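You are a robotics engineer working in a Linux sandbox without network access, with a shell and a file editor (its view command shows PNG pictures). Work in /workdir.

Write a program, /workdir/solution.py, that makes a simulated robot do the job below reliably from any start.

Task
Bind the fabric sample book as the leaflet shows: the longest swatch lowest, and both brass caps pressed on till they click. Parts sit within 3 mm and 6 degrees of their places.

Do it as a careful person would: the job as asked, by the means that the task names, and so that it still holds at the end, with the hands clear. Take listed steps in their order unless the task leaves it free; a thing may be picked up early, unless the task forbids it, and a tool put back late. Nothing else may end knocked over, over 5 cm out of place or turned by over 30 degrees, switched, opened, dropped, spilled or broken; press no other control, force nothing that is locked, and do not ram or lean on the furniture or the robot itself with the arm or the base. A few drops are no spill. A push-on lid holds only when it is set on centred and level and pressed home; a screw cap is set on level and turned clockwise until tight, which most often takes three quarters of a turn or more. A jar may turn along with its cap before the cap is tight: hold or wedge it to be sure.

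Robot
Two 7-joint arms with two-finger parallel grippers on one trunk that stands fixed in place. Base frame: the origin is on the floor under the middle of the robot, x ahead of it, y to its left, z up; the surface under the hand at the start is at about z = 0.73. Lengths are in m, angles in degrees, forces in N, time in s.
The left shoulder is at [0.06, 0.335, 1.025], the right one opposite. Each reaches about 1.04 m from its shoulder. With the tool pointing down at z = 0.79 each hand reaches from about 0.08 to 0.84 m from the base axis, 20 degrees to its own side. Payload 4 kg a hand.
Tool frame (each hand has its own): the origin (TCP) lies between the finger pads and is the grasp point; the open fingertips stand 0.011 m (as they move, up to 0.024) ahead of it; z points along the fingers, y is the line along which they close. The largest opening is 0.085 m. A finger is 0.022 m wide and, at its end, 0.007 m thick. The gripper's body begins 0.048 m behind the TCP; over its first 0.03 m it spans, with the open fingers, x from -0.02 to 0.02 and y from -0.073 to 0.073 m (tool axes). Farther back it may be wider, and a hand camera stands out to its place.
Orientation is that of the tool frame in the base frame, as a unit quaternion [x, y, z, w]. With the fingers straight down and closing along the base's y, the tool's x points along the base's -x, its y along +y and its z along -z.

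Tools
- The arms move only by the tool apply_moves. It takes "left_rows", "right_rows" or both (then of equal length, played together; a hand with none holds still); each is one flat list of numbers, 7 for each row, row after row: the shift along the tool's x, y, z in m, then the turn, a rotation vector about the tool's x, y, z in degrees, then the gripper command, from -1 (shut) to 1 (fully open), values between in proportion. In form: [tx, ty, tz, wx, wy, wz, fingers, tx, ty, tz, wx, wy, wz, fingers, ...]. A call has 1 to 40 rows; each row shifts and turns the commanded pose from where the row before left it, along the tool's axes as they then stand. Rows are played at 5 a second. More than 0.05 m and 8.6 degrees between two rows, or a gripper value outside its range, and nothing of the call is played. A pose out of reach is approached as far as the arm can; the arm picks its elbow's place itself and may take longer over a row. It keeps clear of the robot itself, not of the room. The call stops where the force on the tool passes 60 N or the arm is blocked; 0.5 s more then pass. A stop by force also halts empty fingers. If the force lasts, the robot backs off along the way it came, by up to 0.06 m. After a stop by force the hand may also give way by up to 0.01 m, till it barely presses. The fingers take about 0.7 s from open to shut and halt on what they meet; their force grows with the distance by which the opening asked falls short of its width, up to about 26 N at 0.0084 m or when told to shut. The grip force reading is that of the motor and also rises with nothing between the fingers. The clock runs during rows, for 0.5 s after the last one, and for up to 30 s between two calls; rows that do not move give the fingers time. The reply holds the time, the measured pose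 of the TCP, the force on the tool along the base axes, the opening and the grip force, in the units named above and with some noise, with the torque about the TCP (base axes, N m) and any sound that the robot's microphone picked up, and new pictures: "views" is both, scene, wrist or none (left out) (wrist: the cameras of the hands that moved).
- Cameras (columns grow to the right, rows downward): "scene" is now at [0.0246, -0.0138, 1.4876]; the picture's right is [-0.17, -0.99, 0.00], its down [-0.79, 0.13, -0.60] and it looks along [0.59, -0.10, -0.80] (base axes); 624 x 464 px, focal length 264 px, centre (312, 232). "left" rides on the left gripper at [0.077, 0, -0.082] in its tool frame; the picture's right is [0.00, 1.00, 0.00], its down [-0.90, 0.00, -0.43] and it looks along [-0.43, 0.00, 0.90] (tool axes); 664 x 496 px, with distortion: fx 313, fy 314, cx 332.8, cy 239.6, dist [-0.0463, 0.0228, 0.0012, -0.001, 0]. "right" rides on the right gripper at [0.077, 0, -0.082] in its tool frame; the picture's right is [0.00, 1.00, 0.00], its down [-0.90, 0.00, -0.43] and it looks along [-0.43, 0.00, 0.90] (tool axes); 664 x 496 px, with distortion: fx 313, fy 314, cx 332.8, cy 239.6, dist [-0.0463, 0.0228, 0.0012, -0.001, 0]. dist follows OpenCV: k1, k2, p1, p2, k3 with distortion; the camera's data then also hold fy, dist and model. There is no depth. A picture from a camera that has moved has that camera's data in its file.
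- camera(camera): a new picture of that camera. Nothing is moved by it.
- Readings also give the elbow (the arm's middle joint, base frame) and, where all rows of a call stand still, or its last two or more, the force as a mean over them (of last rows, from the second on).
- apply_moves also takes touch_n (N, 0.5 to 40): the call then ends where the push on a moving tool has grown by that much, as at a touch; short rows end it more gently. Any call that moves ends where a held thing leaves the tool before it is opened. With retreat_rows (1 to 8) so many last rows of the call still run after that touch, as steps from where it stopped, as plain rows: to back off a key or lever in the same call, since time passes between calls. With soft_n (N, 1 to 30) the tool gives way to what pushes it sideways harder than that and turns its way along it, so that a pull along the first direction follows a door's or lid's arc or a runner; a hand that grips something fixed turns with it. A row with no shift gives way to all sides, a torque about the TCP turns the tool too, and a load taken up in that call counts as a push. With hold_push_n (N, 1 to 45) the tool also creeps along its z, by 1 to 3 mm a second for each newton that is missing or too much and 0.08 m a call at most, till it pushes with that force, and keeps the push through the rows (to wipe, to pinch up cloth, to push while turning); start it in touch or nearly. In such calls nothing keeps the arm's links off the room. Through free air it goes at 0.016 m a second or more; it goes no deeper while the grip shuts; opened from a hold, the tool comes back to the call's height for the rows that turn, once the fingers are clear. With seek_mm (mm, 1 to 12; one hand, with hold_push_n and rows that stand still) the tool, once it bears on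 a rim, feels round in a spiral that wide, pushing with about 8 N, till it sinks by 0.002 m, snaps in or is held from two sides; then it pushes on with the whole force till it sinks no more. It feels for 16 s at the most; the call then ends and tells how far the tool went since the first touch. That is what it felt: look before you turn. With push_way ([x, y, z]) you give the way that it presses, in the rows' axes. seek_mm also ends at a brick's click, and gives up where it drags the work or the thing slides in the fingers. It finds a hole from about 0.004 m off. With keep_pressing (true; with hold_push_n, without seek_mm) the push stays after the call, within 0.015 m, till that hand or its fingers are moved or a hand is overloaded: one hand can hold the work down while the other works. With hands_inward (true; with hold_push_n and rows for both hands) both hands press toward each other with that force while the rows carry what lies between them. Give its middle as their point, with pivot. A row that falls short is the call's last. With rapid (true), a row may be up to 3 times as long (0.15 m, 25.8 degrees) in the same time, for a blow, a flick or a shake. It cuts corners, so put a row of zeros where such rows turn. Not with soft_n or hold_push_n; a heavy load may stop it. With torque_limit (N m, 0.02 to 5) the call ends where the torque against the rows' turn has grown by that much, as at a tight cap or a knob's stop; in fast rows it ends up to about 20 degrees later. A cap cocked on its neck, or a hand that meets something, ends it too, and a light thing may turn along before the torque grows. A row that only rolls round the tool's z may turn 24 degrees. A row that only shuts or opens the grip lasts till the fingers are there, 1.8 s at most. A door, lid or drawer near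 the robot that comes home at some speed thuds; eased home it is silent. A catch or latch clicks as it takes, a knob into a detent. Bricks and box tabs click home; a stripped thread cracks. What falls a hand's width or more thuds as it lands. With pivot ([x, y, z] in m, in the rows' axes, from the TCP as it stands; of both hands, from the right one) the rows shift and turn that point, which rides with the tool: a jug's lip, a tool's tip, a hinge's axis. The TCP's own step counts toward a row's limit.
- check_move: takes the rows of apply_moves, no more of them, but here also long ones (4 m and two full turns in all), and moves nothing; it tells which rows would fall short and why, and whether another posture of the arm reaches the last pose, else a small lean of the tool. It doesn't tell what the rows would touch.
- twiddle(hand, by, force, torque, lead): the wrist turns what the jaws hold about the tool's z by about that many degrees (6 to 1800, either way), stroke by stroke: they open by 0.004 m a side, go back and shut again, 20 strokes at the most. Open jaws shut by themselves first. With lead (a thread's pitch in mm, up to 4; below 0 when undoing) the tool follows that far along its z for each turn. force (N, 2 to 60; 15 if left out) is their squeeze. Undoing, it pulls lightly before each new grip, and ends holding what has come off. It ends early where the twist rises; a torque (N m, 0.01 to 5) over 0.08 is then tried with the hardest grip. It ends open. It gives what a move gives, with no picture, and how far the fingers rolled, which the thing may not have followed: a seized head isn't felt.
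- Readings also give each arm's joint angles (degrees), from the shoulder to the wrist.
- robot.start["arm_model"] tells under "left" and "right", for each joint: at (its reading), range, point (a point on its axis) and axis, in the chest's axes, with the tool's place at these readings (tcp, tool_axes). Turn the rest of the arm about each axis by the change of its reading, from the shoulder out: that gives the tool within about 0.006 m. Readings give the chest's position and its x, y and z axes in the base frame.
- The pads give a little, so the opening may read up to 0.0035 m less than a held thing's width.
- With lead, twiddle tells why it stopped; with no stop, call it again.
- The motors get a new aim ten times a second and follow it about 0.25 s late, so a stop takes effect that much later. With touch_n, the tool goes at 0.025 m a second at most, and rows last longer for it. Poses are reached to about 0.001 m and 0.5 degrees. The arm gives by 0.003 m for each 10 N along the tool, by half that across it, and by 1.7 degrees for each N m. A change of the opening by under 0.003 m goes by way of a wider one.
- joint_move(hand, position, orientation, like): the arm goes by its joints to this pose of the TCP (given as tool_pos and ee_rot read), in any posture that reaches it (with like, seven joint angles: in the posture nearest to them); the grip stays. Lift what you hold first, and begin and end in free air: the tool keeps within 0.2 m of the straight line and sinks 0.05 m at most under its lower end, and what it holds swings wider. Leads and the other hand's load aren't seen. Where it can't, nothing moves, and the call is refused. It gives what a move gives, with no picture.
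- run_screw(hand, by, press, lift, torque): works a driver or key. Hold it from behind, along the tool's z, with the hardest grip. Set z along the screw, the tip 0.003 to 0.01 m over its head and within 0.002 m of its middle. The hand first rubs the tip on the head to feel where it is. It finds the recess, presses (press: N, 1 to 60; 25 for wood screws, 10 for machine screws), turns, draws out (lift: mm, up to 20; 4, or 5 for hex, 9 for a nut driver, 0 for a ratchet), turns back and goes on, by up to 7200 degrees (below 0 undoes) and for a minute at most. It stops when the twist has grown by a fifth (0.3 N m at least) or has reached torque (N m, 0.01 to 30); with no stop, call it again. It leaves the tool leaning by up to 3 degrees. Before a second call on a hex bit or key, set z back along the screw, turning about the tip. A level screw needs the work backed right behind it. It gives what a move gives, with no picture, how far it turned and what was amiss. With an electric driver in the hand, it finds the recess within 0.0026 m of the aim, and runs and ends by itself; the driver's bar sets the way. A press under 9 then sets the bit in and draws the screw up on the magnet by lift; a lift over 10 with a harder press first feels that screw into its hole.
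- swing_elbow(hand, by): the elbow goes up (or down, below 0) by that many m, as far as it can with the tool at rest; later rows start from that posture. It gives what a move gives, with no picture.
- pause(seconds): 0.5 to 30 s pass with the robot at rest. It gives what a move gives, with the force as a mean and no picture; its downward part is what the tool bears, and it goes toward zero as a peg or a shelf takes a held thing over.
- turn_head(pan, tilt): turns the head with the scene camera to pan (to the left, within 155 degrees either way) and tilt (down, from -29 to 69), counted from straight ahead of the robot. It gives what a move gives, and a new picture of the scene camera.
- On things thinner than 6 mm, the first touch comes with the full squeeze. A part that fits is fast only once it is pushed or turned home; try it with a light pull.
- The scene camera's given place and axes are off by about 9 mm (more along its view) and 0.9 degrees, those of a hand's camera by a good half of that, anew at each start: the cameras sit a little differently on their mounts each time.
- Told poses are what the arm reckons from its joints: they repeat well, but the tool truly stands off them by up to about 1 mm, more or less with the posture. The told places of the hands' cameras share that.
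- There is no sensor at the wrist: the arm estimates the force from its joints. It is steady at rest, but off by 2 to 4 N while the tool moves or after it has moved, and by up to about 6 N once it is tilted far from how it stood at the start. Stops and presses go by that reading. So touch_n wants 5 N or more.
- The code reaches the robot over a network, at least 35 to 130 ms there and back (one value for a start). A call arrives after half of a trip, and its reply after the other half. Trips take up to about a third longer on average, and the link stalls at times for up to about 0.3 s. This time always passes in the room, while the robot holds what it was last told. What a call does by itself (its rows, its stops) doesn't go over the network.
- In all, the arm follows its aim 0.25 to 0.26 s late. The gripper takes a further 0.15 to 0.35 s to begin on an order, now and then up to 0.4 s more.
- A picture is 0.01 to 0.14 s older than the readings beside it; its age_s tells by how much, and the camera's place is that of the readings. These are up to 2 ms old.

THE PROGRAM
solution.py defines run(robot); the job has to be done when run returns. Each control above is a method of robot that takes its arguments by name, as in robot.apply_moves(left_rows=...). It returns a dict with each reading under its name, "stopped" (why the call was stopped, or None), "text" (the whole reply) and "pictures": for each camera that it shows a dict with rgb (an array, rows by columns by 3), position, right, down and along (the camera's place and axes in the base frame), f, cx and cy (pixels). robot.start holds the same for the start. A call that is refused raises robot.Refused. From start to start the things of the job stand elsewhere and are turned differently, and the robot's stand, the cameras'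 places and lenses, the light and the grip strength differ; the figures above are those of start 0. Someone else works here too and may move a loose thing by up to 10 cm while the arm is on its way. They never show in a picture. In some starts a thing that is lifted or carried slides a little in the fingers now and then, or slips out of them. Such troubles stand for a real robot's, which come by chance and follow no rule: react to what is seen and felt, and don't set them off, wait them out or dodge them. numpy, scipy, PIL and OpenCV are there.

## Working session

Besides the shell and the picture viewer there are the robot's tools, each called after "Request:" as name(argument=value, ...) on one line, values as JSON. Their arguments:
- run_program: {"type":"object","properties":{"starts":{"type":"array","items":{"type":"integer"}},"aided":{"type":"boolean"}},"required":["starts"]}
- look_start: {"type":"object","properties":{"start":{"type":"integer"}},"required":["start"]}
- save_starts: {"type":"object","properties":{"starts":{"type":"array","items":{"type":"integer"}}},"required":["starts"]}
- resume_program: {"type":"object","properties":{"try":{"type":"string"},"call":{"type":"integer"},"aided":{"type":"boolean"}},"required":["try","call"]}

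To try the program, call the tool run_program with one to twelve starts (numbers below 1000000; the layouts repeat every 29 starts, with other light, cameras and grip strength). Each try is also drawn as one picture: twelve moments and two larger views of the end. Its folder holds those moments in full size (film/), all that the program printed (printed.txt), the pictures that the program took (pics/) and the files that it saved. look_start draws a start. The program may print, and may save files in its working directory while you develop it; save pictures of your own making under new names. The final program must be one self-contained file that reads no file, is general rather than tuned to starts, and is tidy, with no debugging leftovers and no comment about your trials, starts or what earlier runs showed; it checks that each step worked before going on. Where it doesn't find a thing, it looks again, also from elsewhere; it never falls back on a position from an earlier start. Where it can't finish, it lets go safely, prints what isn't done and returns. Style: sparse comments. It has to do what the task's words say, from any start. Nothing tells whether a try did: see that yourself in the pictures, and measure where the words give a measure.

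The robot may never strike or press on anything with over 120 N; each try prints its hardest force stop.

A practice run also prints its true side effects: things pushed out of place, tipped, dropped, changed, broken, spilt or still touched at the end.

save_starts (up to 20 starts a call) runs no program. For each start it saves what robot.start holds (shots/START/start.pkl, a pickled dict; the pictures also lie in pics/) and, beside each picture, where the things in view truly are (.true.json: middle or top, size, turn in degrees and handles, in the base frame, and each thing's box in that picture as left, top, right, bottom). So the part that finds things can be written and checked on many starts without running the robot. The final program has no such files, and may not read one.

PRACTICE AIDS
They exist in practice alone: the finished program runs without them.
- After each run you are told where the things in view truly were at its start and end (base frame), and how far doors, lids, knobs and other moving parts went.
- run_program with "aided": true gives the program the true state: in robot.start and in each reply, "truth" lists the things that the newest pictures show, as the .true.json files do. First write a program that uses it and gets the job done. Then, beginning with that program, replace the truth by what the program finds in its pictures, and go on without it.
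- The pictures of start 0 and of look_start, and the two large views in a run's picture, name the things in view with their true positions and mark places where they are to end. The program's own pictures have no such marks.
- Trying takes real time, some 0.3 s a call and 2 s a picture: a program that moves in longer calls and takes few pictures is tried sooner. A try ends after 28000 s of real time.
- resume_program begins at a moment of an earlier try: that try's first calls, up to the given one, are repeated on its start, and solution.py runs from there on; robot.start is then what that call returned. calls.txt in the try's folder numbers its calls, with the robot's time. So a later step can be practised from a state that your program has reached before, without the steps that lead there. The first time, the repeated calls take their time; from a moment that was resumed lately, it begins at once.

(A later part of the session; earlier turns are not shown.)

View /workdir/v/a.png

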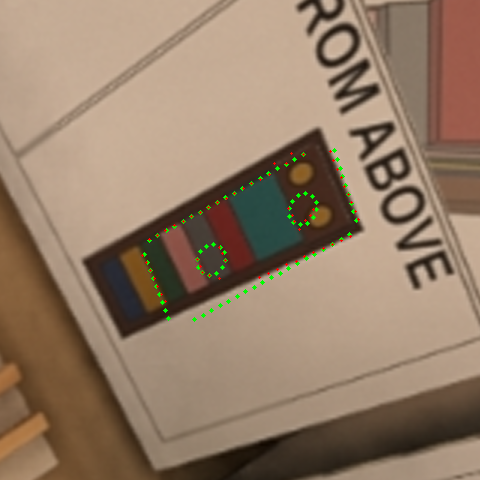

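```bash
cd /workdir && ls && wc -l src/*.py dev.py && cat build.sh && cat src/a_geom.py src/b_view.py src/c_fit.py
```

```text
body.py
build.sh
cal0r.pkl
dev.py
e1.py
e2.py
e3.py
e4.py
ed.py
geo.py
lib0.py
log.sh
mont.py
off.py
pics
runs
short.sh
shots
show.py
solution.py
src
start0
t1.py
t10.py
t2.py
t3.py
t4.py
t5.py
t6.py
t7.py
t8.py
t9.py
tr.py
v
  124 src/a_geom.py
   87 src/b_view.py
  132 src/c_fit.py
  142 src/d_find.py
  110 src/e_know.py
  189 src/f_hand.py
   66 src/g_plan.py
  422 src/h_job.py
   66 dev.py
 1338 total
#!/bin/bash
cd /workdir; cat src/[a-z]_*.py > solution.py
[ "$1" = final ] || cat dev.py >> solution.py
python -c "import ast;ast.parse(open('solution.py').read())" && python -m pyflakes solution.py 2>/dev/null; wc -l solution.py
"""Binds the fabric sample book: seven swatches, longest first, the clamp bar, two snap caps."""
import contextlib
import itertools
import re
from collections import namedtuple

import cv2
import numpy as np
from scipy.ndimage import maximum_filter1d
from scipy.optimize import least_squares
from scipy.spatial.transform import Rotation

MM = 0.001
UP = np.array([0.0, 0.0, 1.0])
NOMINAL_TABLE = 0.73
CLEAR_HEIGHT = 70 * MM

# The kit. A plate's frame lies midway between its holes, on its underside, with x toward the
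# header's end; the board's lies between the posts on its top; a cap's lies in its mouth.
Part = namedtuple("Part", "name front back half low high tint")


def swatch(name, length, tint):
    return Part(name + " swatch", 13 * MM, (13 - length) * MM, 25 * MM, 0.0, 4.5 * MM, tint)


# A tint is the logarithm of the fabric's colour over that of the white header card.
SWATCHES = [
    swatch("blue", 160, (-1.07, -0.92, -0.58)),
    swatch("yellow", 143, (-0.25, -0.46, -1.06)),
    swatch("green", 126, (-1.20, -0.81, -0.97)),
    swatch("pink", 109, (-0.18, -0.47, -0.40)),
    swatch("grey", 92, (-0.70, -0.66, -0.58)),
    swatch("red", 75, (-0.46, -1.15, -1.13)),
    swatch("teal", 58, (-1.33, -0.70, -0.59)),
]
BAR = Part("clamp bar", 14 * MM, -14 * MM, 29 * MM, 0.0, 8 * MM, None)
BOARD = Part("back board", 18 * MM, -158 * MM, 35 * MM, -12 * MM, 0.0, None)
CAP = Part("post cap", 7.4 * MM, -7.4 * MM, 7.4 * MM, 0.0, 13 * MM, None)
LAYERS = SWATCHES + [BAR]
HEADER = 13 * MM
HOLE_PITCH = 30 * MM
HOLES = np.array([[0, 0.5, 0], [0, -0.5, 0]]) * HOLE_PITCH
HOLE_RADIUS = 3.5 * MM
BAR_ROUNDING = 0.25 * MM
REST_HEIGHT = 12 * MM
POST_HEIGHT = 48 * MM
POST_SHAPE = np.array([(39.5, 3.0), (44.0, 3.0), (46.5, 2.4), (48.0, 1.5)]) * MM
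CAP_SHAPE = np.array([(0.0, 7.4), (10.5, 7.4), (12.0, 6.3), (13.0, 3.0)]) * MM

# A finger's sections: distance from its tip, half width and thickness.
FINGER = np.array([(0, 11, 7), (19, 11, 11), (36, 14, 14), (45, 19, 31), (75, 19, 36)]) * MM


def frame(pos=(0, 0, 0), yaw=0.0, turn=None):
    pose = np.eye(4)
    pose[:3, :3] = (Rotation.from_euler("z", yaw, degrees=True) if turn is None else turn).as_matrix()
    pose[:3, 3] = pos
    return pose


def carry(pose, points):
    return np.asarray(points) @ pose[:3, :3].T + pose[:3, 3]


def shifted(pose, by):
    return frame(by) @ pose


def inverse(pose):
    return np.linalg.inv(pose)


def rotation(pose):
    return Rotation.from_matrix(pose[:3, :3])


def yaw_of(pose):
    return float(np.degrees(np.arctan2(pose[1, 0], pose[0, 0])))


def tilt_of(pose):
    return float(np.degrees(np.arccos(np.clip(pose[2, 2], -1, 1))))


def wrap(angle, period=360.0):
    return (angle + period / 2) % period - period / 2


def gap(one, other):
    return float(np.linalg.norm(one[:3, 3] - other[:3, 3]))


def angle_between(one, other):
    return float(np.degrees((rotation(one).inv() * rotation(other)).magnitude()))


def grid(xs, ys, zs):
    return np.array(list(itertools.product(xs, ys, zs)), float)


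def circle(radius, count):
    angles = np.arange(count) * 2 * np.pi / count
    return radius * np.stack([np.cos(angles), np.sin(angles), 0 * angles], 1)


def corners_of(part):
    return grid((part.back, part.front), (-part.half, part.half), (part.low, part.high))


def finger_reach(width):
    """How far the fingertips stand ahead of the TCP; they swing on a parallel linkage."""
    return 11 * MM + 0.965 * (np.sqrt(0.0571 ** 2 - (width / 2 - 4.9 * MM) ** 2) - 0.043)


def finger_boxes(width):
    """Corner points of convex pieces that cover both fingers, in the tool frame."""
    tip, boxes = finger_reach(width), []
    for side in (1, -1):
        rings = [grid((-x, x), (side * width / 2, side * (width / 2 + y)), [tip - z]) for z, x, y in FINGER]
        boxes += [np.vstack(pair) for pair in zip(rings, rings[1:])]
    return boxes


class View:
    """One picture of a hand camera, with the correction of its mount and the colour that it gives white."""

    def __init__(self, picture, tool, width, mount, white):
        self.picture, self.tool, self.width, self.white = picture, tool, width, white
        axes = np.array([picture["right"], picture["down"], picture["along"]]).T
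        self.told = frame(picture["position"], turn=Rotation.from_matrix(axes))
        self.rgb = cv2.GaussianBlur(np.asarray(picture["rgb"], np.float32), (0, 0), 0.7)
        self.colour = np.log(self.rgb + 10)
        self.brass = self.colour[..., 1] - self.colour[..., 2]
        self.set_mount(mount)

    def set_mount(self, mount):
        self.pose = self.mounted(mount)
        self.eye = self.pose[:3, 3]
        self.clear = np.ones(self.brass.shape, np.float32)
        self.clear[:3] = self.clear[-3:] = self.clear[:, :3] = self.clear[:, -3:] = 0
        body = grid((-0.02, 0.02), (-0.073, 0.073), (-0.075, -0.046))
        for box in finger_boxes(self.width) + [body]:
            self.paint(self.clear, carry(self.tool, box))
        if not np.any(mount):
            self.clear = cv2.erode(self.clear, np.ones((15, 15), np.uint8))

    def mounted(self, mount):
        return self.told @ frame(mount[:3], turn=Rotation.from_rotvec(mount[3:]))

    def paint(self, mask, points):
        """Blanks the convex outline of these points."""
        hull = cv2.convexHull(np.round(self.project(points, lens=False)).astype(np.int32))
        cv2.fillConvexPoly(mask, hull, 0)

    def project(self, points, pose=None, lens=True):
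        pose, pic = self.pose if pose is None else pose, self.picture
        local = (points - pose[:3, 3]) @ pose[:3, :3]
        depth = np.maximum(local[..., 2], 0.01)
        x, y = local[..., 0] / depth, local[..., 1] / depth
        k1, k2, p1, p2, k3 = pic.get("dist", (0,) * 5)
        r2 = np.minimum(x * x + y * y, 2.0 if lens else 1.0)
        gain = 1 + r2 * (k1 + r2 * (k2 + r2 * k3))
        x, y = (x * gain + 2 * p1 * x * y + p2 * (r2 + 2 * x * x), y * gain + p1 * (r2 + 2 * y * y) + 2 * p2 * x * y)
        return np.stack([pic["f"] * x + pic["cx"], pic.get("fy", pic["f"]) * y + pic["cy"]], -1)

    def pixel_size(self, point):
        return float(np.linalg.norm(point - self.eye)) / self.picture["f"]

    def read(self, image, pixels):
        flat = np.asarray(pixels, np.float32).reshape(-1, pixels.shape[-2], 2)
        values = cv2.remap(image, flat, None, cv2.INTER_LINEAR, borderMode=cv2.BORDER_REPLICATE)
        return values.reshape(pixels.shape[:-1] + image.shape[2:])

    def look_up(self, image, points):
        """The image's values at those of the points that are in sight."""
        pixels = self.project(points)
        return self.read(image, pixels)[self.read(self.clear, pixels) > 0.99]

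    def raised(self, point, height):
        """The point at this height on the line of sight through the given one."""
        return self.eye + (point - self.eye) * (height - self.eye[2]) / (point[2] - self.eye[2])


class Plan:
    """A view redrawn from straight above, true to scale at one height."""

    def __init__(self, view, height, cell):
        self.cell, self.height = cell, height
        span = min(1.25 * (view.eye[2] - height), 0.45)
        self.corner = view.eye[:2] - span
        steps = np.arange(int(2 * span / cell)) * cell
        points = np.stack(np.broadcast_arrays(self.corner[0] + steps[None], self.corner[1] + steps[:, None], height), -1)
        pixels = view.project(points)
        self.colour, self.brass = view.read(view.colour, pixels), view.read(view.brass, pixels)
        self.clear = (view.read(view.clear, pixels) > 0.99).astype(np.uint8)

    def point(self, column, row):
        return np.array([self.corner[0] + column * self.cell, self.corner[1] + row * self.cell, self.height])

    def ring(self, image, radius, count):
        return np.stack([np.roll(image, (int(round(y)), int(round(x))), (0, 1))
                         for x, y, _ in circle(radius / self.cell, count)])

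    def peaks(self, score, floor, apart, most):
        size = int(apart / self.cell) | 1
        rows, columns = np.nonzero((score > floor) & (score >= cv2.dilate(score, np.ones((size, size), np.uint8))))
        order = np.argsort(-score[rows, columns])[:most]
        return [(self.point(columns[i], rows[i]), float(score[rows[i], columns[i]])) for i in order]


# An outline is a function of (pose, view). It gives points in the part's frame and the outward
# directions there in the picture, and whether the edge is one of brass.
def plate_outline(plate):
    corners = np.array([(plate.front, -plate.half), (plate.front, plate.half),
                        (plate.back, plate.half), (plate.back, -plate.half)])
    if plate is BAR:
        corners -= np.sign(corners) * BAR_ROUNDING

    def line(start, end, z):
        length = np.linalg.norm(end - start)
        along = (end - start) / length
        steps = np.linspace(3 * MM, length - 3 * MM, int(np.clip(length / (3 * MM), 8, 28)))[:, None]
        return np.c_[start + steps * along, np.full(len(steps), z)], np.tile([*along, 0], (len(steps), 1))

    def outline(pose, view):
        eye, pieces = carry(inverse(pose), view.eye), []
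        for start, end in zip(corners, np.roll(corners, -1, 0)):
            facing = (eye[:2] - start) @ [end[1] - start[1], start[0] - end[0]] > 0
            pieces.append(line(start, end, plate.low if facing else plate.high))
        if plate.tint is not None:
            pieces.append(line(np.array([-HEADER, plate.half]), np.array([-HEADER, -plate.half]), plate.high))
        # A hole shows by its bore in white card, and by its chamfer in dark wood.
        rim = circle(1.0, 12)
        ring = 4.3 * MM * rim + UP * plate.high if plate is BAR else HOLE_RADIUS * rim + UP * plate.high / 2
        pieces += [(hole + ring, np.cross(UP, rim)) for hole in HOLES if plate is not BOARD]
        points, along = (np.vstack(part) for part in zip(*pieces))
        step = view.project(carry(pose, points + MM * along)) - view.project(carry(pose, points))
        return points, np.c_[-step[:, 1], step[:, 0]] / np.linalg.norm(step, axis=1)[:, None], False

    return outline


def brass_outline(shape, at=(0, 0, 0)):
    surface = np.vstack([circle(radius, 48) + UP * z for z, radius in shape]) + at
    directions = circle(1.0, 32)[:, :2]

    def outline(pose, view):
        outermost = np.argmax(view.project(carry(pose, surface)) @ directions.T, 0)
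        return surface[outermost], directions, True

    return outline


def post_outline(hole):
    whole = brass_outline(POST_SHAPE, hole)

    def outline(pose, view):
        points, normals, _ = whole(pose, view)
        foot, top = view.project(carry(pose, hole + np.outer(POST_SHAPE[[0, -1], 0], UP)))
        keep = normals @ (top - foot) > -0.2 * np.linalg.norm(top - foot) - 1.3
        return points[keep], normals[keep], True

    return outline


def seek_edges(view, pose, outline, reach):
    """Looks across the outline for edges. Gives the points, normals, edge pixels and their strengths."""
    points, normals, brass = outline(pose, view)
    world = carry(pose, points)
    pixels = view.project(world)
    seen = view.read(view.clear, pixels) > 0.99
    if not seen.any():
        return points[:0], normals[:0], pixels[:0], np.zeros(0)
    points, normals, pixels = points[seen], normals[seen], pixels[seen]
    span = max(reach / view.pixel_size(world[seen].mean(0)), 2.0)
    steps = np.arange(-int(2 * span) - 3, int(2 * span) + 4) / 2
    lines = pixels[:, None] + steps[None, :, None] * normals[:, None]
    sideways = normals[:, None, ::-1] * [1, -1]
    profile = np.mean([view.read(view.rgb, lines + k * sideways) for k in (-1, 0, 1)], 0)
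    change = np.linalg.norm(profile[:, :-4] - profile[:, 4:], axis=2)
    level = np.linalg.norm(profile, axis=2).mean(1) + 25
    if brass:
        # Highlights make edges inside the brass; only those where the brass ends are kept.
        inside = np.maximum.accumulate(view.read(view.brass, lines)[:, ::-1], 1)[:, ::-1]
        inside = np.minimum(inside, inside[:, -1:] + 0.6)
        fall = inside[:, :-4] - inside[:, 4:]
        change = fall * level[:, None] if reach > 2 * MM else change * np.clip(maximum_filter1d(fall, 3) / 0.2, 0, 1)
    steps = steps[2:-2]
    inner = change[:, 1:-1]
    peaks = np.where((inner >= change[:, :-2]) & (inner >= change[:, 2:]), inner, 0)
    best = np.argmax(np.tanh(peaks / (0.25 * level[:, None])) * np.exp(-0.5 * (steps[1:-1] / span) ** 2), 1)
    rows = np.arange(len(points))
    before, at, after = (change[rows, best + k] for k in range(3))
    offset = steps[best + 1] + np.clip(0.25 * (before - after) / np.minimum(before - 2 * at + after, -1e-6), -0.5, 0.5)
    strength = np.clip((peaks[rows, best] / level - 0.04) / 0.08, 0, 1)
    return points, normals, pixels + offset[:, None] * normals, strength


def nudged(pose, change):
    moved = pose.copy()
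    moved[:3, :3] = Rotation.from_rotvec(change[3:]).as_matrix() @ pose[:3, :3]
    moved[:3, 3] += change[:3]
    return moved


def slack(level, height, tilt, yaw):
    """How far a guessed pose may be off, in mm and degrees."""
    return np.r_[np.array([level, level, height]) * MM, np.radians([tilt, tilt, yaw])]


Fit = namedtuple("Fit", "pose score count")


def fit(outlines, guess, view, sigma, reaches=(4, 2.5, 1.5, 1)):
    """Lays the outlines on the edges in the view. The score is the share of points that lie on one."""
    change = np.zeros(6)
    for reach in reaches:
        pose = nudged(guess, change)
        found = [seek_edges(view, pose, outline, reach * MM) for outline in outlines]
        points, normals, edges, strength = (np.concatenate(column) for column in zip(*found))
        if len(strength) < 8:
            return Fit(guess, 0.0, 0)
        trials = np.stack([carry(nudged(guess, change + 1e-5 * axis), points) for axis in np.eye(7, 6)])
        misses = ((view.project(trials) - edges) * normals).sum(2)
        miss, slope = misses[6], (misses[:6] - misses[6]).T / 1e-5
        pixel, step = view.pixel_size(pose[:3, 3]), np.zeros(6)
        for share in (1.0, 0.6, 0.4, 0.3, 0.3):
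            scale = max(share * reach * MM / pixel, 0.6)
            weight = strength / (1 + ((miss + slope @ step) / scale) ** 2) ** 2
            step = -np.linalg.solve(slope.T @ (weight[:, None] * slope) + np.diag(sigma ** -2.0),
                                    slope.T @ (weight * miss) + change / sigma ** 2)
        change = change + step
    pose, brass = nudged(guess, change), outlines[0](pose, view)[2]
    support = (np.abs(miss + slope @ step) < max((0.9 if brass else 0.6) * MM / pixel, 1.0)) * (strength > 0.25)
    if brass:
        # Brass in its own shadow has no edge in brightness, but still one in colour.
        across = np.array([-2.0, -1.0, 2.0])[:, None, None] * max(MM / pixel, 1.3) * normals
        values = view.read(view.brass, view.project(carry(pose, points)) + across)
        support = np.maximum(support, 0.6 * (values[:2].max(0) - values[2] > 0.2))
    return Fit(pose, float(np.mean(support)), len(strength))
```

```bash
cd /workdir && cat src/d_find.py src/e_know.py
```

```text
def hole_pixel(view, point):
    """The middle of the dark hole near this point of a header, or None."""
    pixel, radius = view.project(point), HOLE_RADIUS / view.pixel_size(point)
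    steps = np.arange(-2.0, 2.01, 0.1) * radius
    offsets = np.stack(np.meshgrid(steps, steps), -1)
    distance = np.linalg.norm(offsets, axis=2) / radius
    for _ in range(3):
        if view.read(view.clear, pixel + offsets).min() < 0.99:
            return None
        light = view.read(view.rgb, pixel + offsets).mean(2)
        white, dark = np.median(light[distance > 1.6]), np.percentile(light[distance < 1.0], 60)
        if dark > 0.8 * white:
            return None
        weight = np.clip((0.88 * white - light) / (0.88 * white - dark), 0, 1) * (distance < 1.7)
        pixel = pixel + (weight[..., None] * offsets).sum((0, 1)) / weight.sum()
    return pixel


def card_colours(view, pose):
    card = np.vstack([grid((-9, 9), (-20, -12, -4, 4, 12, 20), [4.5]), grid([0], (-6, 0, 6), [4.5])])
    return view.look_up(view.colour, carry(pose, card * MM))


def cloth_colours(view, pose):
    """The colours of lengthwise strips of the fabric next to the header."""
    points = carry(pose, grid(np.arange(-40, -17, 2.2), np.arange(-18, 19, 3), [4.5]) * MM).reshape(-1, 13, 3)
    pixels = view.project(points)
    colours, seen = view.read(view.colour, pixels), view.read(view.clear, pixels) > 0.99
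    return np.array([np.median(colours[seen[:, k], k], 0) for k in range(13) if seen[:, k].sum() > 3])


def is_even(view, pose):
    """Whether a plain card and a plain cloth lie where the pose says; shadows may fall on them."""
    card, cloth = card_colours(view, pose), cloth_colours(view, pose)
    if len(card) < 8 or len(cloth) < 5 or np.ptp(np.percentile(card.mean(1), (10, 90))) > 0.55:
        return False
    return all(np.percentile(np.ptp(colours - np.median(colours, 0), axis=1), 85) < 0.17 for colours in (card, cloth))


def tint_names(view, pose):
    """The swatches whose tint comes into question at this pose, the likeliest first."""
    card, cloth = card_colours(view, pose), cloth_colours(view, pose)
    if len(card) < 4 or len(cloth) < 3:
        return []
    misses = np.median(cloth, 0) - np.median(card, 0) - np.array([plate.tint for plate in SWATCHES])
    shade = misses.mean(1)
    misses = np.hypot(np.linalg.norm(misses - shade[:, None], axis=1), 0.4 * shade)
    return [SWATCHES[index] for index in np.argsort(misses) if misses[index] < min(0.6, 1.6 * misses.min())]


def ends_there(view, pose, plate):
    """Whether the fabric ends at the plate's length; None if that place is out of sight."""
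    line = grid([plate.back], np.linspace(-0.02, 0.02, 11), [plate.high / 2])
    inside, outside = (view.project(carry(pose, line + [step, 0, 0])) for step in (4.5 * MM, -4.5 * MM))
    seen = np.minimum(view.read(view.clear, inside), view.read(view.clear, outside)) > 0.99
    if seen.sum() < 6:
        return None
    inside, outside = view.read(view.colour, inside)[seen], view.read(view.colour, outside)[seen]
    return np.median(np.abs(inside - outside).max(1)) > 0.13


def hole_pairs(view, table):
    """Points on the lines of sight to two dark holes that may belong to one header."""
    plan = Plan(view, table + REST_HEIGHT + 2 * MM, MM)
    light = cv2.GaussianBlur(plan.colour.mean(2), (0, 0), 1.0)
    ring = plan.ring(light, 7 * MM, 12)
    score = (1.5 * ring.min(0) - 0.5 * ring.max(0) - light) * cv2.erode(plan.clear, np.ones((11, 11), np.uint8))
    holes = []
    for point, _ in plan.peaks(score, 0.08, 9 * MM, 60):
        pixel = hole_pixel(view, point)
        if pixel is not None:
            slope = (view.project(point + MM * np.eye(3)[:2]) - view.project(point)).T
            holes.append(point + MM * np.r_[np.linalg.solve(slope, pixel - view.project(point)), 0])
    return [pair for pair in itertools.combinations(holes, 2) if 0.5 < np.linalg.norm(pair[0] - pair[1]) / HOLE_PITCH < 1.5]


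def header_poses(view, table, pair, roll, pitch):
    """The poses with this roll and pitch whose holes lie on the two lines of sight."""
    heights = table + np.arange(-0.02, 0.075, 0.5 * MM)[:, None]
    rise = HOLE_PITCH / 2 * np.sin(np.radians(roll))
    one, other = view.raised(pair[0], heights + rise), view.raised(pair[1], heights - rise)
    misses = np.abs(np.linalg.norm(one - other, axis=1) - HOLE_PITCH)
    best = np.argmin(np.maximum(misses, 0.025 * HOLE_PITCH) + 1e-4 * np.abs(heights[:, 0] - pair[0][2]))
    if misses[best] > 0.03 * HOLE_PITCH:
        return []
    yaw = np.degrees(np.arctan2(*(one - other)[best, 1::-1])) - 90
    pose = frame((one + other)[best] / 2, turn=Rotation.from_euler("ZXY", [yaw, roll, pitch], degrees=True))
    return [pose @ frame(-UP * 2 * MM, turn) for turn in (0, 180)]


def dark_rectangles(view, plate, height, most=6):
    """Poses at which the plate's outline lies on edges that are darker inside, best first."""
    cell = 1.5 * MM
    plan = Plan(view, height, cell)
    light = cv2.GaussianBlur(plan.colour[..., 1], (0, 0), 0.7)
    clear = cv2.erode(plan.clear, np.ones((5, 5), np.uint8)).astype(np.float32)
    slopes = [cv2.Sobel(light, cv2.CV_32F, *order, scale=0.25) for order in ((1, 0), (0, 1))]
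    length, width = (plate.front - plate.back) / cell, 2 * plate.half / cell
    size = light.shape[::-1]
    best, best_yaw = np.zeros_like(light), np.zeros_like(light)
    for yaw in np.arange(0, 180, 2.0 if plate is BOARD else 5.0):
        turn = cv2.getRotationMatrix2D((size[0] / 2, size[1] / 2), yaw, 1.0)
        cos, sin = np.cos(np.radians(yaw)), np.sin(np.radians(yaw))
        seen = cv2.warpAffine(clear, turn, size)
        sides = []
        for slope, axis, half, box in ((cos * slopes[0] + sin * slopes[1], 1, length / 2, (1, int(width - 3) | 1)),
                                       (cos * slopes[1] - sin * slopes[0], 0, width / 2, (int(length - 3) | 1, 1))):
            slope = cv2.warpAffine(slope.astype(np.float32), turn, size)
            for sign in (1, -1):
                edge = np.clip(sign * slope / 0.15, -0.5, 1) * seen + 0.25 * (1 - seen)
                edge = cv2.dilate(cv2.blur(edge, box), np.ones((3, 3), np.uint8))
                sides.append(np.roll(edge, -sign * int(round(half)), axis))
        score = cv2.warpAffine(0.6 * np.mean(sides, 0) + 0.4 * np.min(sides, 0), turn, size, flags=cv2.WARP_INVERSE_MAP)
        best_yaw[score > best] = yaw
        best = np.maximum(best, score)
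    poses = []
    for point, _ in plan.peaks(cv2.GaussianBlur(best, (0, 0), 0.8), 0.3, 15 * MM, most):
        column, row = np.round((point[:2] - plan.corner) / cell).astype(int)
        poses.append(frame(point - UP * plate.high, best_yaw[row, column]))
    return poses


def walnut_share(view, pose, plate):
    """The share of the plate's rim that has the dull red-brown of the board and the bar."""
    rim = grid(np.linspace(plate.back + 4 * MM, plate.front - 4 * MM, 9), (4 * MM - plate.half, plate.half - 4 * MM), [plate.high])
    colour = view.look_up(view.colour, carry(pose, rim))
    if len(colour) < 4:
        return 0.0
    red, yellow = -np.diff(colour - view.white, axis=1).T
    return float(np.mean((red - yellow > 0.03) & (red - yellow < 0.35) & (red > 0.1) & (red < 0.6)))


def cap_guesses(view, table):
    """Places of brass blobs of a cap's size that stand free."""
    plan = Plan(view, table + 8 * MM, 1.5 * MM)
    filled = cv2.morphologyEx(plan.brass, cv2.MORPH_CLOSE, np.ones((5, 5), np.uint8))
    core = cv2.GaussianBlur(np.minimum(filled, np.median(plan.brass) + 0.7), (0, 0), 3.0)
    around = np.sort(plan.ring(cv2.GaussianBlur(plan.brass, (0, 0), 1.0), 15 * MM, 16), 0)[-4]
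    score = (core - around) * cv2.erode(plan.clear, np.ones((9, 9), np.uint8))
    return [(point - UP * 8 * MM, value) for point, value in plan.peaks(score, 0.2, 18 * MM, 8)]


def outline_of(part):
    return brass_outline(CAP_SHAPE) if part is CAP else plate_outline(part)


def looks_like(view, pose, part):
    """Whether the colours at this pose may be the part's."""
    if part in SWATCHES:
        return part in tint_names(view, pose)
    return part is CAP or walnut_share(view, pose, part) > 0.55


def is_right_length(view, pose, part):
    """A swatch whose end is hidden has to be plain from its tint."""
    if part not in SWATCHES:
        return True
    ends = ends_there(view, pose, part)
    return tint_names(view, pose) == [part] if ends is None else ends


def refit(view, part, guesses, sigma):
    """The best fit of the part near one of the guesses, or None. The earlier guesses are the likelier."""
    best, needed = None, 0.55
    for guess, reaches in [(guesses[0], (1.5, 1, 1))] + [(guess, (4, 2.5, 1.5, 1)) for guess in guesses]:
        found = fit([outline_of(part)], guess, view, sigma, reaches)
        if found.score > needed and found.count > 15 and looks_like(view, found.pose, part) \
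                and is_right_length(view, found.pose, part):
            best, needed = found, found.score + 0.04
            if best.score > 0.9:
                break
    return best


def see_swatches(view, table):
    """All swatches in the view that lie about level, as (part, fit)."""
    found = []
    for pair in hole_pairs(view, table):
        fits = [(plate, refit(view, plate, [pose], slack(3, 5, 3, 3)))
                for pose in header_poses(view, table, pair, 0, 0) if is_even(view, pose) for plate in tint_names(view, pose)]
        fits = [(plate, result) for plate, result in fits if result and result.score > 0.7]
        found += sorted(fits, key=lambda item: item[1].score ** 2 * item[1].count)[-1:]
    return found


def likeliest(view, part, guesses, table, sigma):
    """The best fit from the most promising of many guesses."""
    guesses = [pose for pose in guesses if carry(pose, corners_of(part))[:, 2].min() > table - 8 * MM
               and looks_like(view, pose, part)]
    rough = sorted((fit([outline_of(part)], pose, view, sigma, (4, 2)) for pose in guesses), key=lambda result: -result.score)
    return refit(view, part, [result.pose for result in rough[:5]], sigma) if rough else None


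def see_fallen_swatch(view, table, plate):
    """The swatch, at whatever slant it lies, or None."""
    slants = list(itertools.product(range(-72, 73, 12), range(-36, 37, 12)))
    guesses = [pose for pair in hole_pairs(view, table) for slant in slants for pose in header_poses(view, table, pair, *slant)]
    found = likeliest(view, plate, [pose for pose in guesses if is_even(view, pose)], table, slack(3, 4, 6, 4))
    return found if found and found.score > 0.7 else None


def see_bar(view, table):
    """The bar, or None. Its shadow may draw a first guess aside, and a slant shows only faintly."""
    guesses = [pose @ frame(shift) for pose in dark_rectangles(view, BAR, table + REST_HEIGHT + BAR.high / 2)
               if walnut_share(view, pose, BAR) > 0.3 for shift in grid(*[(0, -0.006, 0.006)] * 2, [BAR.high / 2])]
    found = likeliest(view, BAR, guesses, table, slack(3, 6, 0.5, 4))
    if not found or found.score < 0.7:
        turns = [frame(turn=Rotation.from_rotvec(slant, degrees=True)) for slant in circle(20, 8)]
        slanted = likeliest(view, BAR, [pose @ turn for pose in guesses for turn in turns], table, slack(3, 6, 5, 4))
        if slanted and slanted.score > (found.score + 0.15 if found else 0.7):
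            found = slanted
    return found if found and found.score > 0.6 and found.count > 28 else None


def fit_posts(view, board, capped=()):
    """The board's pose from its two posts, or None."""
    seat = UP * sum(part.high for part in LAYERS)
    outlines = [brass_outline(CAP_SHAPE, hole + seat) if index in capped else post_outline(hole)
                for index, hole in enumerate(HOLES)]
    for shift in sorted(grid(*[(0, -0.005, 0.005)] * 2, [0]), key=np.linalg.norm):
        result = fit(outlines, shifted(board, shift), view, slack(3, 0.3, 0.1, 3))
        if result.score > 0.7 and result.count > 24:
            return result
    return None


def see_boards(view, table, capped=()):
    found = []
    for pose in dark_rectangles(view, BOARD, table - BOARD.low, 3):
        for turn in (0, 180):
            guess = pose @ frame(yaw=turn) @ frame((-(BOARD.front + BOARD.back) / 2, 0, 0))
            result = fit([plate_outline(BOARD)], guess, view, slack(3, 1, 0.3, 2))
            if result.score > 0.45 and result.count > 45 and looks_like(view, result.pose, BOARD):
                posts = fit_posts(view, result.pose, capped)
                if posts:
                    found.append(Fit(frame(posts.pose[:3, 3], yaw_of(result.pose)), result.score, result.count))
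    return found


def see_caps(view, table):
    found = [refit(view, CAP, [frame(point)], slack(3, 0.5, 1, 1)) for point, _ in cap_guesses(view, table)]
    return [result for result in found if result and result.score > 0.77 and result.count > 20]


def levelled(view, pose, table):
    """The pose without the fit's small errors, if the part lies flat on a rest or on the table."""
    for height in (table + REST_HEIGHT, table):
        if tilt_of(pose) < 4 and abs(pose[2, 3] - height) < 3 * MM:
            return frame(view.raised(pose[:3, 3], height), yaw_of(pose))
    return pose
```

```bash
cd /workdir && cat src/f_hand.py src/g_plan.py
```

```text
class Trouble(Exception):
    """A step did not work out."""


class Stuck(Trouble):
    """An arm fell short of its goal."""


def attitude(heading, lean, roll=0.0):
    """Fingers down and leaning toward the heading; the camera is on the heading's side."""
    return Rotation.from_euler("ZYX", [heading, -lean, 180 + roll], degrees=True)


class Hand:
    def __init__(self, robot, side):
        self.robot, self.side = robot, side
        self.outward = 1 if side == "left" else -1
        self.shoulder = np.array([0.06, 0.335 * self.outward, robot.start["chest position"][2]])
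        self.note(robot.start)
        self.load, self.held = None, None
        self.opening = self.width
        self.posture = [float(angle) for angle in robot.start[side + "_joint angles"]]
        self.mount, self.white, self.table = np.zeros(6), np.zeros(3), NOMINAL_TABLE
        self.camera = inverse(self.pose) @ self.view(robot.start).pose
        self.clicked, self.lag = False, 0.0

    def note(self, reply):
        self.pose = frame(reply[self.side + "_tool_pos"], turn=Rotation.from_quat(reply[self.side + "_ee_rot"]))
        self.width = reply[self.side + "_gripper_width"]

    def angles(self, pose):
        """Heading, lean and roll, with the heading counted within the wrist's range."""
        heading, pitch, roll = (rotation(pose) * attitude(0, 0).inv()).as_euler("ZYX", degrees=True)
        middle = -35 * self.outward
        return np.array([middle + wrap(heading - middle), -pitch, roll])

    def strain(self, pose):
        """Zero for a pose within easy reach, over 1 for one out of reach."""
        stretch = np.linalg.norm(carry(pose, [0, 0, -0.3095]) - self.shoulder)
        twist = abs(self.angles(pose)[0] + 35 * self.outward)
        return max(0.0, (stretch - 0.68) / 0.045, (0.36 - stretch) / 0.06, (twist - 140) / 25)

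    def lowest(self, pose):
        """The height of the lowest corner of the fingers and of their load."""
        width = min(self.opening, self.width)
        points = grid((-0.011, 0.011), (-width / 2 - 0.007, width / 2 + 0.007), [finger_reach(width)])
        if self.load:
            points = np.vstack([points, carry(self.held, corners_of(self.load))])
        return carry(pose, points)[:, 2].min()

    def call(self, control, **arguments):
        try:
            reply = control(**arguments)
        except self.robot.Refused as refusal:
            raise Trouble(f"a move was refused: {refusal}") from refusal
        self.note(reply)
        self.clicked |= bool(re.search(r"heard:.*(snap|click)", reply["text"]))
        if self.load and not self.grips(self.load):
            name, self.load = self.load.name, None
            raise Trouble(f"the {name} slipped out of the fingers")
        return reply

    def play(self, rows, **options):
        """Plays the rows and tells whether they were stopped."""
        fingers = float(np.clip(2 * self.opening / 0.085 - 1, -1, 1))
        for first in range(0, len(rows), 40):
            flat = [float(value) for row in rows[first:first + 40] for value in (*row, fingers)]
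            if self.call(self.robot.apply_moves, **{self.side + "_rows": flat}, **options)["stopped"]:
                return True
        return False

    def grips(self, part):
        return self.width > max(2 * part.half - 3 * MM, 0.008)

    def step(self, goal, stride=0.04, wait=1, **options):
        aim, self.lag = shifted(self.pose, -UP * self.lag), 0.0
        start, end = self.angles(aim), self.angles(goal)
        count = int(max(gap(aim, goal) / stride, np.abs(end - start).sum() / 8)) + 1
        way = [frame(aim[:3, 3] + share * (goal - aim)[:3, 3], turn=attitude(*(start + share * (end - start))))
               for share in np.linspace(0, 1, count + 1)]
        steps = [inverse(before) @ after for before, after in zip(way, way[1:])]
        rows = [np.r_[step[:3, 3], np.degrees(rotation(step).as_rotvec())] for step in steps]
        return self.play(rows + [np.zeros(6)] * wait, **options)

    def move(self, goal, within=4 * MM, stride=0.04):
        """Goes to the pose through free air, and corrects until it is there."""
        for _ in range(4):
            stopped = self.step(goal, stride)
            if not stopped and gap(self.pose, goal) < within and angle_between(self.pose, goal) < within / MM:
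                return
            if stopped:
                break
        if gap(self.pose, goal) > 5 * MM or angle_between(self.pose, goal) > 4:
            raise Stuck(f"the {self.side} arm did not get where it should")

    def feel(self, goal, force=6):
        """Goes down toward the pose until it touches; gives how far it stayed short."""
        stopped = self.step(goal, 0.02, 0, touch_n=force)
        short = self.pose[2, 3] - goal[2, 3]
        self.lag = short if short > 1 * MM and not stopped else 0.0
        return short

    def wriggle(self):
        rim = np.vstack([np.zeros(3), circle(1.2 * MM, 6), [1.2 * MM, 0, 0], np.zeros(3)])
        self.play([np.r_[step, 0, 0, 0] for step in np.diff(rim, axis=0) @ self.pose[:3, :3]])

    def press(self, force):
        down = self.pose[:3, :3].T @ -UP
        self.play([np.zeros(6)] * 10, hold_push_n=force, push_way=[float(value) for value in down])

    def set_fingers(self, opening):
        self.opening = opening
        self.play([np.zeros(6)])

    def let_go(self, opening):
        self.load = None
        self.set_fingers(opening)

    def above(self, pose):
        """The pose, raised if need be till the fingers and their load clear the posts."""
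        return shifted(pose, UP * max(self.table + CLEAR_HEIGHT - self.lowest(pose), 0))

    def rise(self):
        if gap(self.above(self.pose), self.pose) > 3 * MM:
            self.move(self.above(self.pose), stride=0.02)

    def travel(self, goal, opening=None, within=4 * MM):
        self.rise()
        self.opening = self.opening if opening is None else opening
        try:
            self.move(self.above(goal), within)
        except Stuck:
            self.unwind()
            self.move(self.above(goal), within)

    def home(self):
        return frame([0.42, 0.40 * self.outward, self.table + 0.24], turn=attitude(0, 20))

    def park(self):
        if gap(self.pose, self.home()) > 0.02 or angle_between(self.pose, self.home()) > 10:
            self.travel(self.home(), within=0.01)

    def unwind(self):
        """Takes an arm that has run into a joint's limit back to an easy posture."""
        home = self.home()
        self.step(shifted(self.pose, UP * max(home[2, 3] - self.pose[2, 3], 0)))
        self.call(self.robot.joint_move, hand=self.side, position=home[:3, 3].tolist(),
                  orientation=rotation(home).as_quat().tolist(), like=self.posture)

    def viewpoint(self, target, distance, heading, lean):
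        """The tool's pose from which the camera looks at the target."""
        pose = frame(turn=attitude(heading, lean))
        return shifted(pose, target - carry(pose @ self.camera, [0, 0, distance]))

    def view(self, reply):
        return View(reply["pictures"][self.side], self.pose, self.width + (5 * MM if self.load else 0), self.mount, self.white)

    def look(self):
        return self.view(self.robot.camera(camera=self.side))


def calibrate(sights, table, doubt):
    """The camera's true mount, its white and the table's height, from headers seen in several views."""
    sightings, places = [], []
    for view, pose in sights:
        holes = carry(pose, HOLES + UP * SWATCHES[0].high)
        pixels = [hole_pixel(view, hole) for hole in holes]
        steep = view.eye[2] - table > np.linalg.norm((view.eye - holes[0])[:2])
        if steep and all(pixel is not None for pixel in pixels):
            same = [index for index, place in enumerate(places) if gap(place, pose) < 0.03 and angle_between(place, pose) < 20]
            places += [] if same else [pose]
            sightings.append((view, same[0] if same else len(places) - 1, np.array(pixels)))
    if len(sightings) < len(places) + 8:
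        return None

    def misses(trial):
        holes = [carry(frame([x, y, trial[6] + REST_HEIGHT + SWATCHES[0].high], np.degrees(yaw)), HOLES)
                 for x, y, yaw in trial[7:].reshape(-1, 3)]
        seen = [view.project(holes[index], view.mounted(trial[:6])) - pixels for view, index, pixels in sightings]
        return np.r_[np.ravel(seen), 0.3 * trial[:6] / slack(8, 8, 1, 1), 0.3 * (trial[6] - table) / doubt]

    values = np.r_[np.zeros(6), table, np.ravel([[*pose[:2, 3], np.radians(yaw_of(pose))] for pose in places])]
    for loss in ("soft_l1", "cauchy"):
        result = least_squares(misses, values, loss=loss, f_scale=0.5, x_scale="jac", max_nfev=30)
        values = result.x
    if np.percentile(np.abs(result.fun), 75) > 0.7:
        return None
    white = np.median([np.median(card_colours(view, pose), 0) for view, pose in sights], 0)
    return values[:6], white, values[6]
Grasp = namedtuple("Grasp", "hand part lying tool opening back")


def hold(part, lean, back, depth):
    """The tool's pose in the part's frame: gripping that far behind its origin, and that far under it."""
    sin, cos = np.sin(np.radians(lean)), np.cos(np.radians(lean))
    lead = np.sign(sin) * min(17 * MM * abs(sin), 11 * MM * cos - 3.5 * MM)
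    tip = frame([lead - back, 0, 11 * MM * abs(sin) - depth], turn=attitude(0, lean))
    return tip @ frame([0, 0, -finger_reach(2 * part.half)])


def rim_points(part, pose):
    """Points along the part's upper rim."""
    if part is CAP:
        return carry(pose, circle(CAP.half, 8) + UP * CAP.high)
    xs, ys = np.linspace(part.back, part.front, 20), np.linspace(-part.half, part.half, 8)
    return carry(pose, np.vstack([grid(xs, ys[[0, -1]], [part.high]), grid(xs[[0, -1]], ys, [part.high])]))


def clearance(tool, opening, closed, points):
    """How near the hand comes to the points as it goes down to the pose and closes."""
    x, y, z = carry(inverse(tool), np.vstack([points - UP * rise for rise in (0, 0.015, 0.03, 0.045)])).T
    back = finger_reach(closed) - z
    half, thick = (np.interp(back, FINGER[:, 0], FINGER[:, k]) for k in (1, 2))
    fingers = np.max([np.abs(x) - half, np.abs(y) - opening / 2 - thick, closed / 2 - np.abs(y), -back], 0)
    body = np.max([np.abs(x) - 0.022, np.abs(y) - 0.073, z + 0.048], 0)
    return float(min(fingers.min(), body.min()))


def grasp_choices(part, disturbed):
    """The turns about the vertical, the grip places, the openings and the depth that suit a part."""
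    if part is CAP:
        return range(-180, 180, 20), [0.0], [30 * MM, 24 * MM], -2 * MM
    openings = 2 * part.half + np.array([16, 10, 6]) * MM
    if part is BAR:
        return (0, 180), [0.0], openings, 0.0 if disturbed else 1 * MM
    return [0], np.arange(15 * MM, 0.8 * -part.back, 10 * MM), openings, 0.0 if disturbed else 3 * MM


def choose_grasp(hands, part, lying, seats, obstacles, disturbed, tried):
    """The arm and grip that reach both the part and one of its seats, with the most room."""
    turns, backs, openings, depth = grasp_choices(part, disturbed)
    near = obstacles[np.linalg.norm((obstacles - lying[:3, 3])[:, :2], axis=1) < 0.2]
    near, best = np.vstack([near, lying[:3, 3] - UP]), (np.inf, None)
    for hand, lean, back, turn in itertools.product(hands, (20, 27, 13, 34, 6, 41, 0), backs, turns):
        pose, grip = lying @ frame(yaw=turn), hold(part, lean, back, depth)
        tool = pose @ grip
        tips = grid((-0.011, 0.011), (-part.half - 0.012, part.half + 0.012), [finger_reach(2 * part.half)])
        tool = shifted(tool, UP * max(hand.table + 0.7 * MM - carry(tool, tips)[:, 2].min(), 0))
        strain = max(hand.strain(tool), min(hand.strain(seat @ grip) for seat in seats))
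        heading, slant, _ = hand.angles(tool)
        cost = (3 * strain ** 2 + abs(lean - 20) / 14 + abs(back - backs[0]) / 0.04 + abs(heading) / 300
                + abs(tool[1, 3] - hand.shoulder[1]) + max(abs(slant - 20) - 25, 0) / 5
                + sum(gap(tool, other) < 8 * MM for other in tried))
        if strain > 1 or cost > best[0]:
            continue
        for rank, opening in enumerate(openings):
            room = clearance(tool, opening, 2 * part.half, near)
            total = cost + 0.5 * rank + max(5 * MM - room, 0) / (1.5 * MM) + 5 * (room < 0)
            if total < best[0]:
                best = total, Grasp(hand, part, pose, tool, opening, back)
    if best[1] is None:
        raise Trouble(f"the {part.name} is out of reach")
    return best[1]
```

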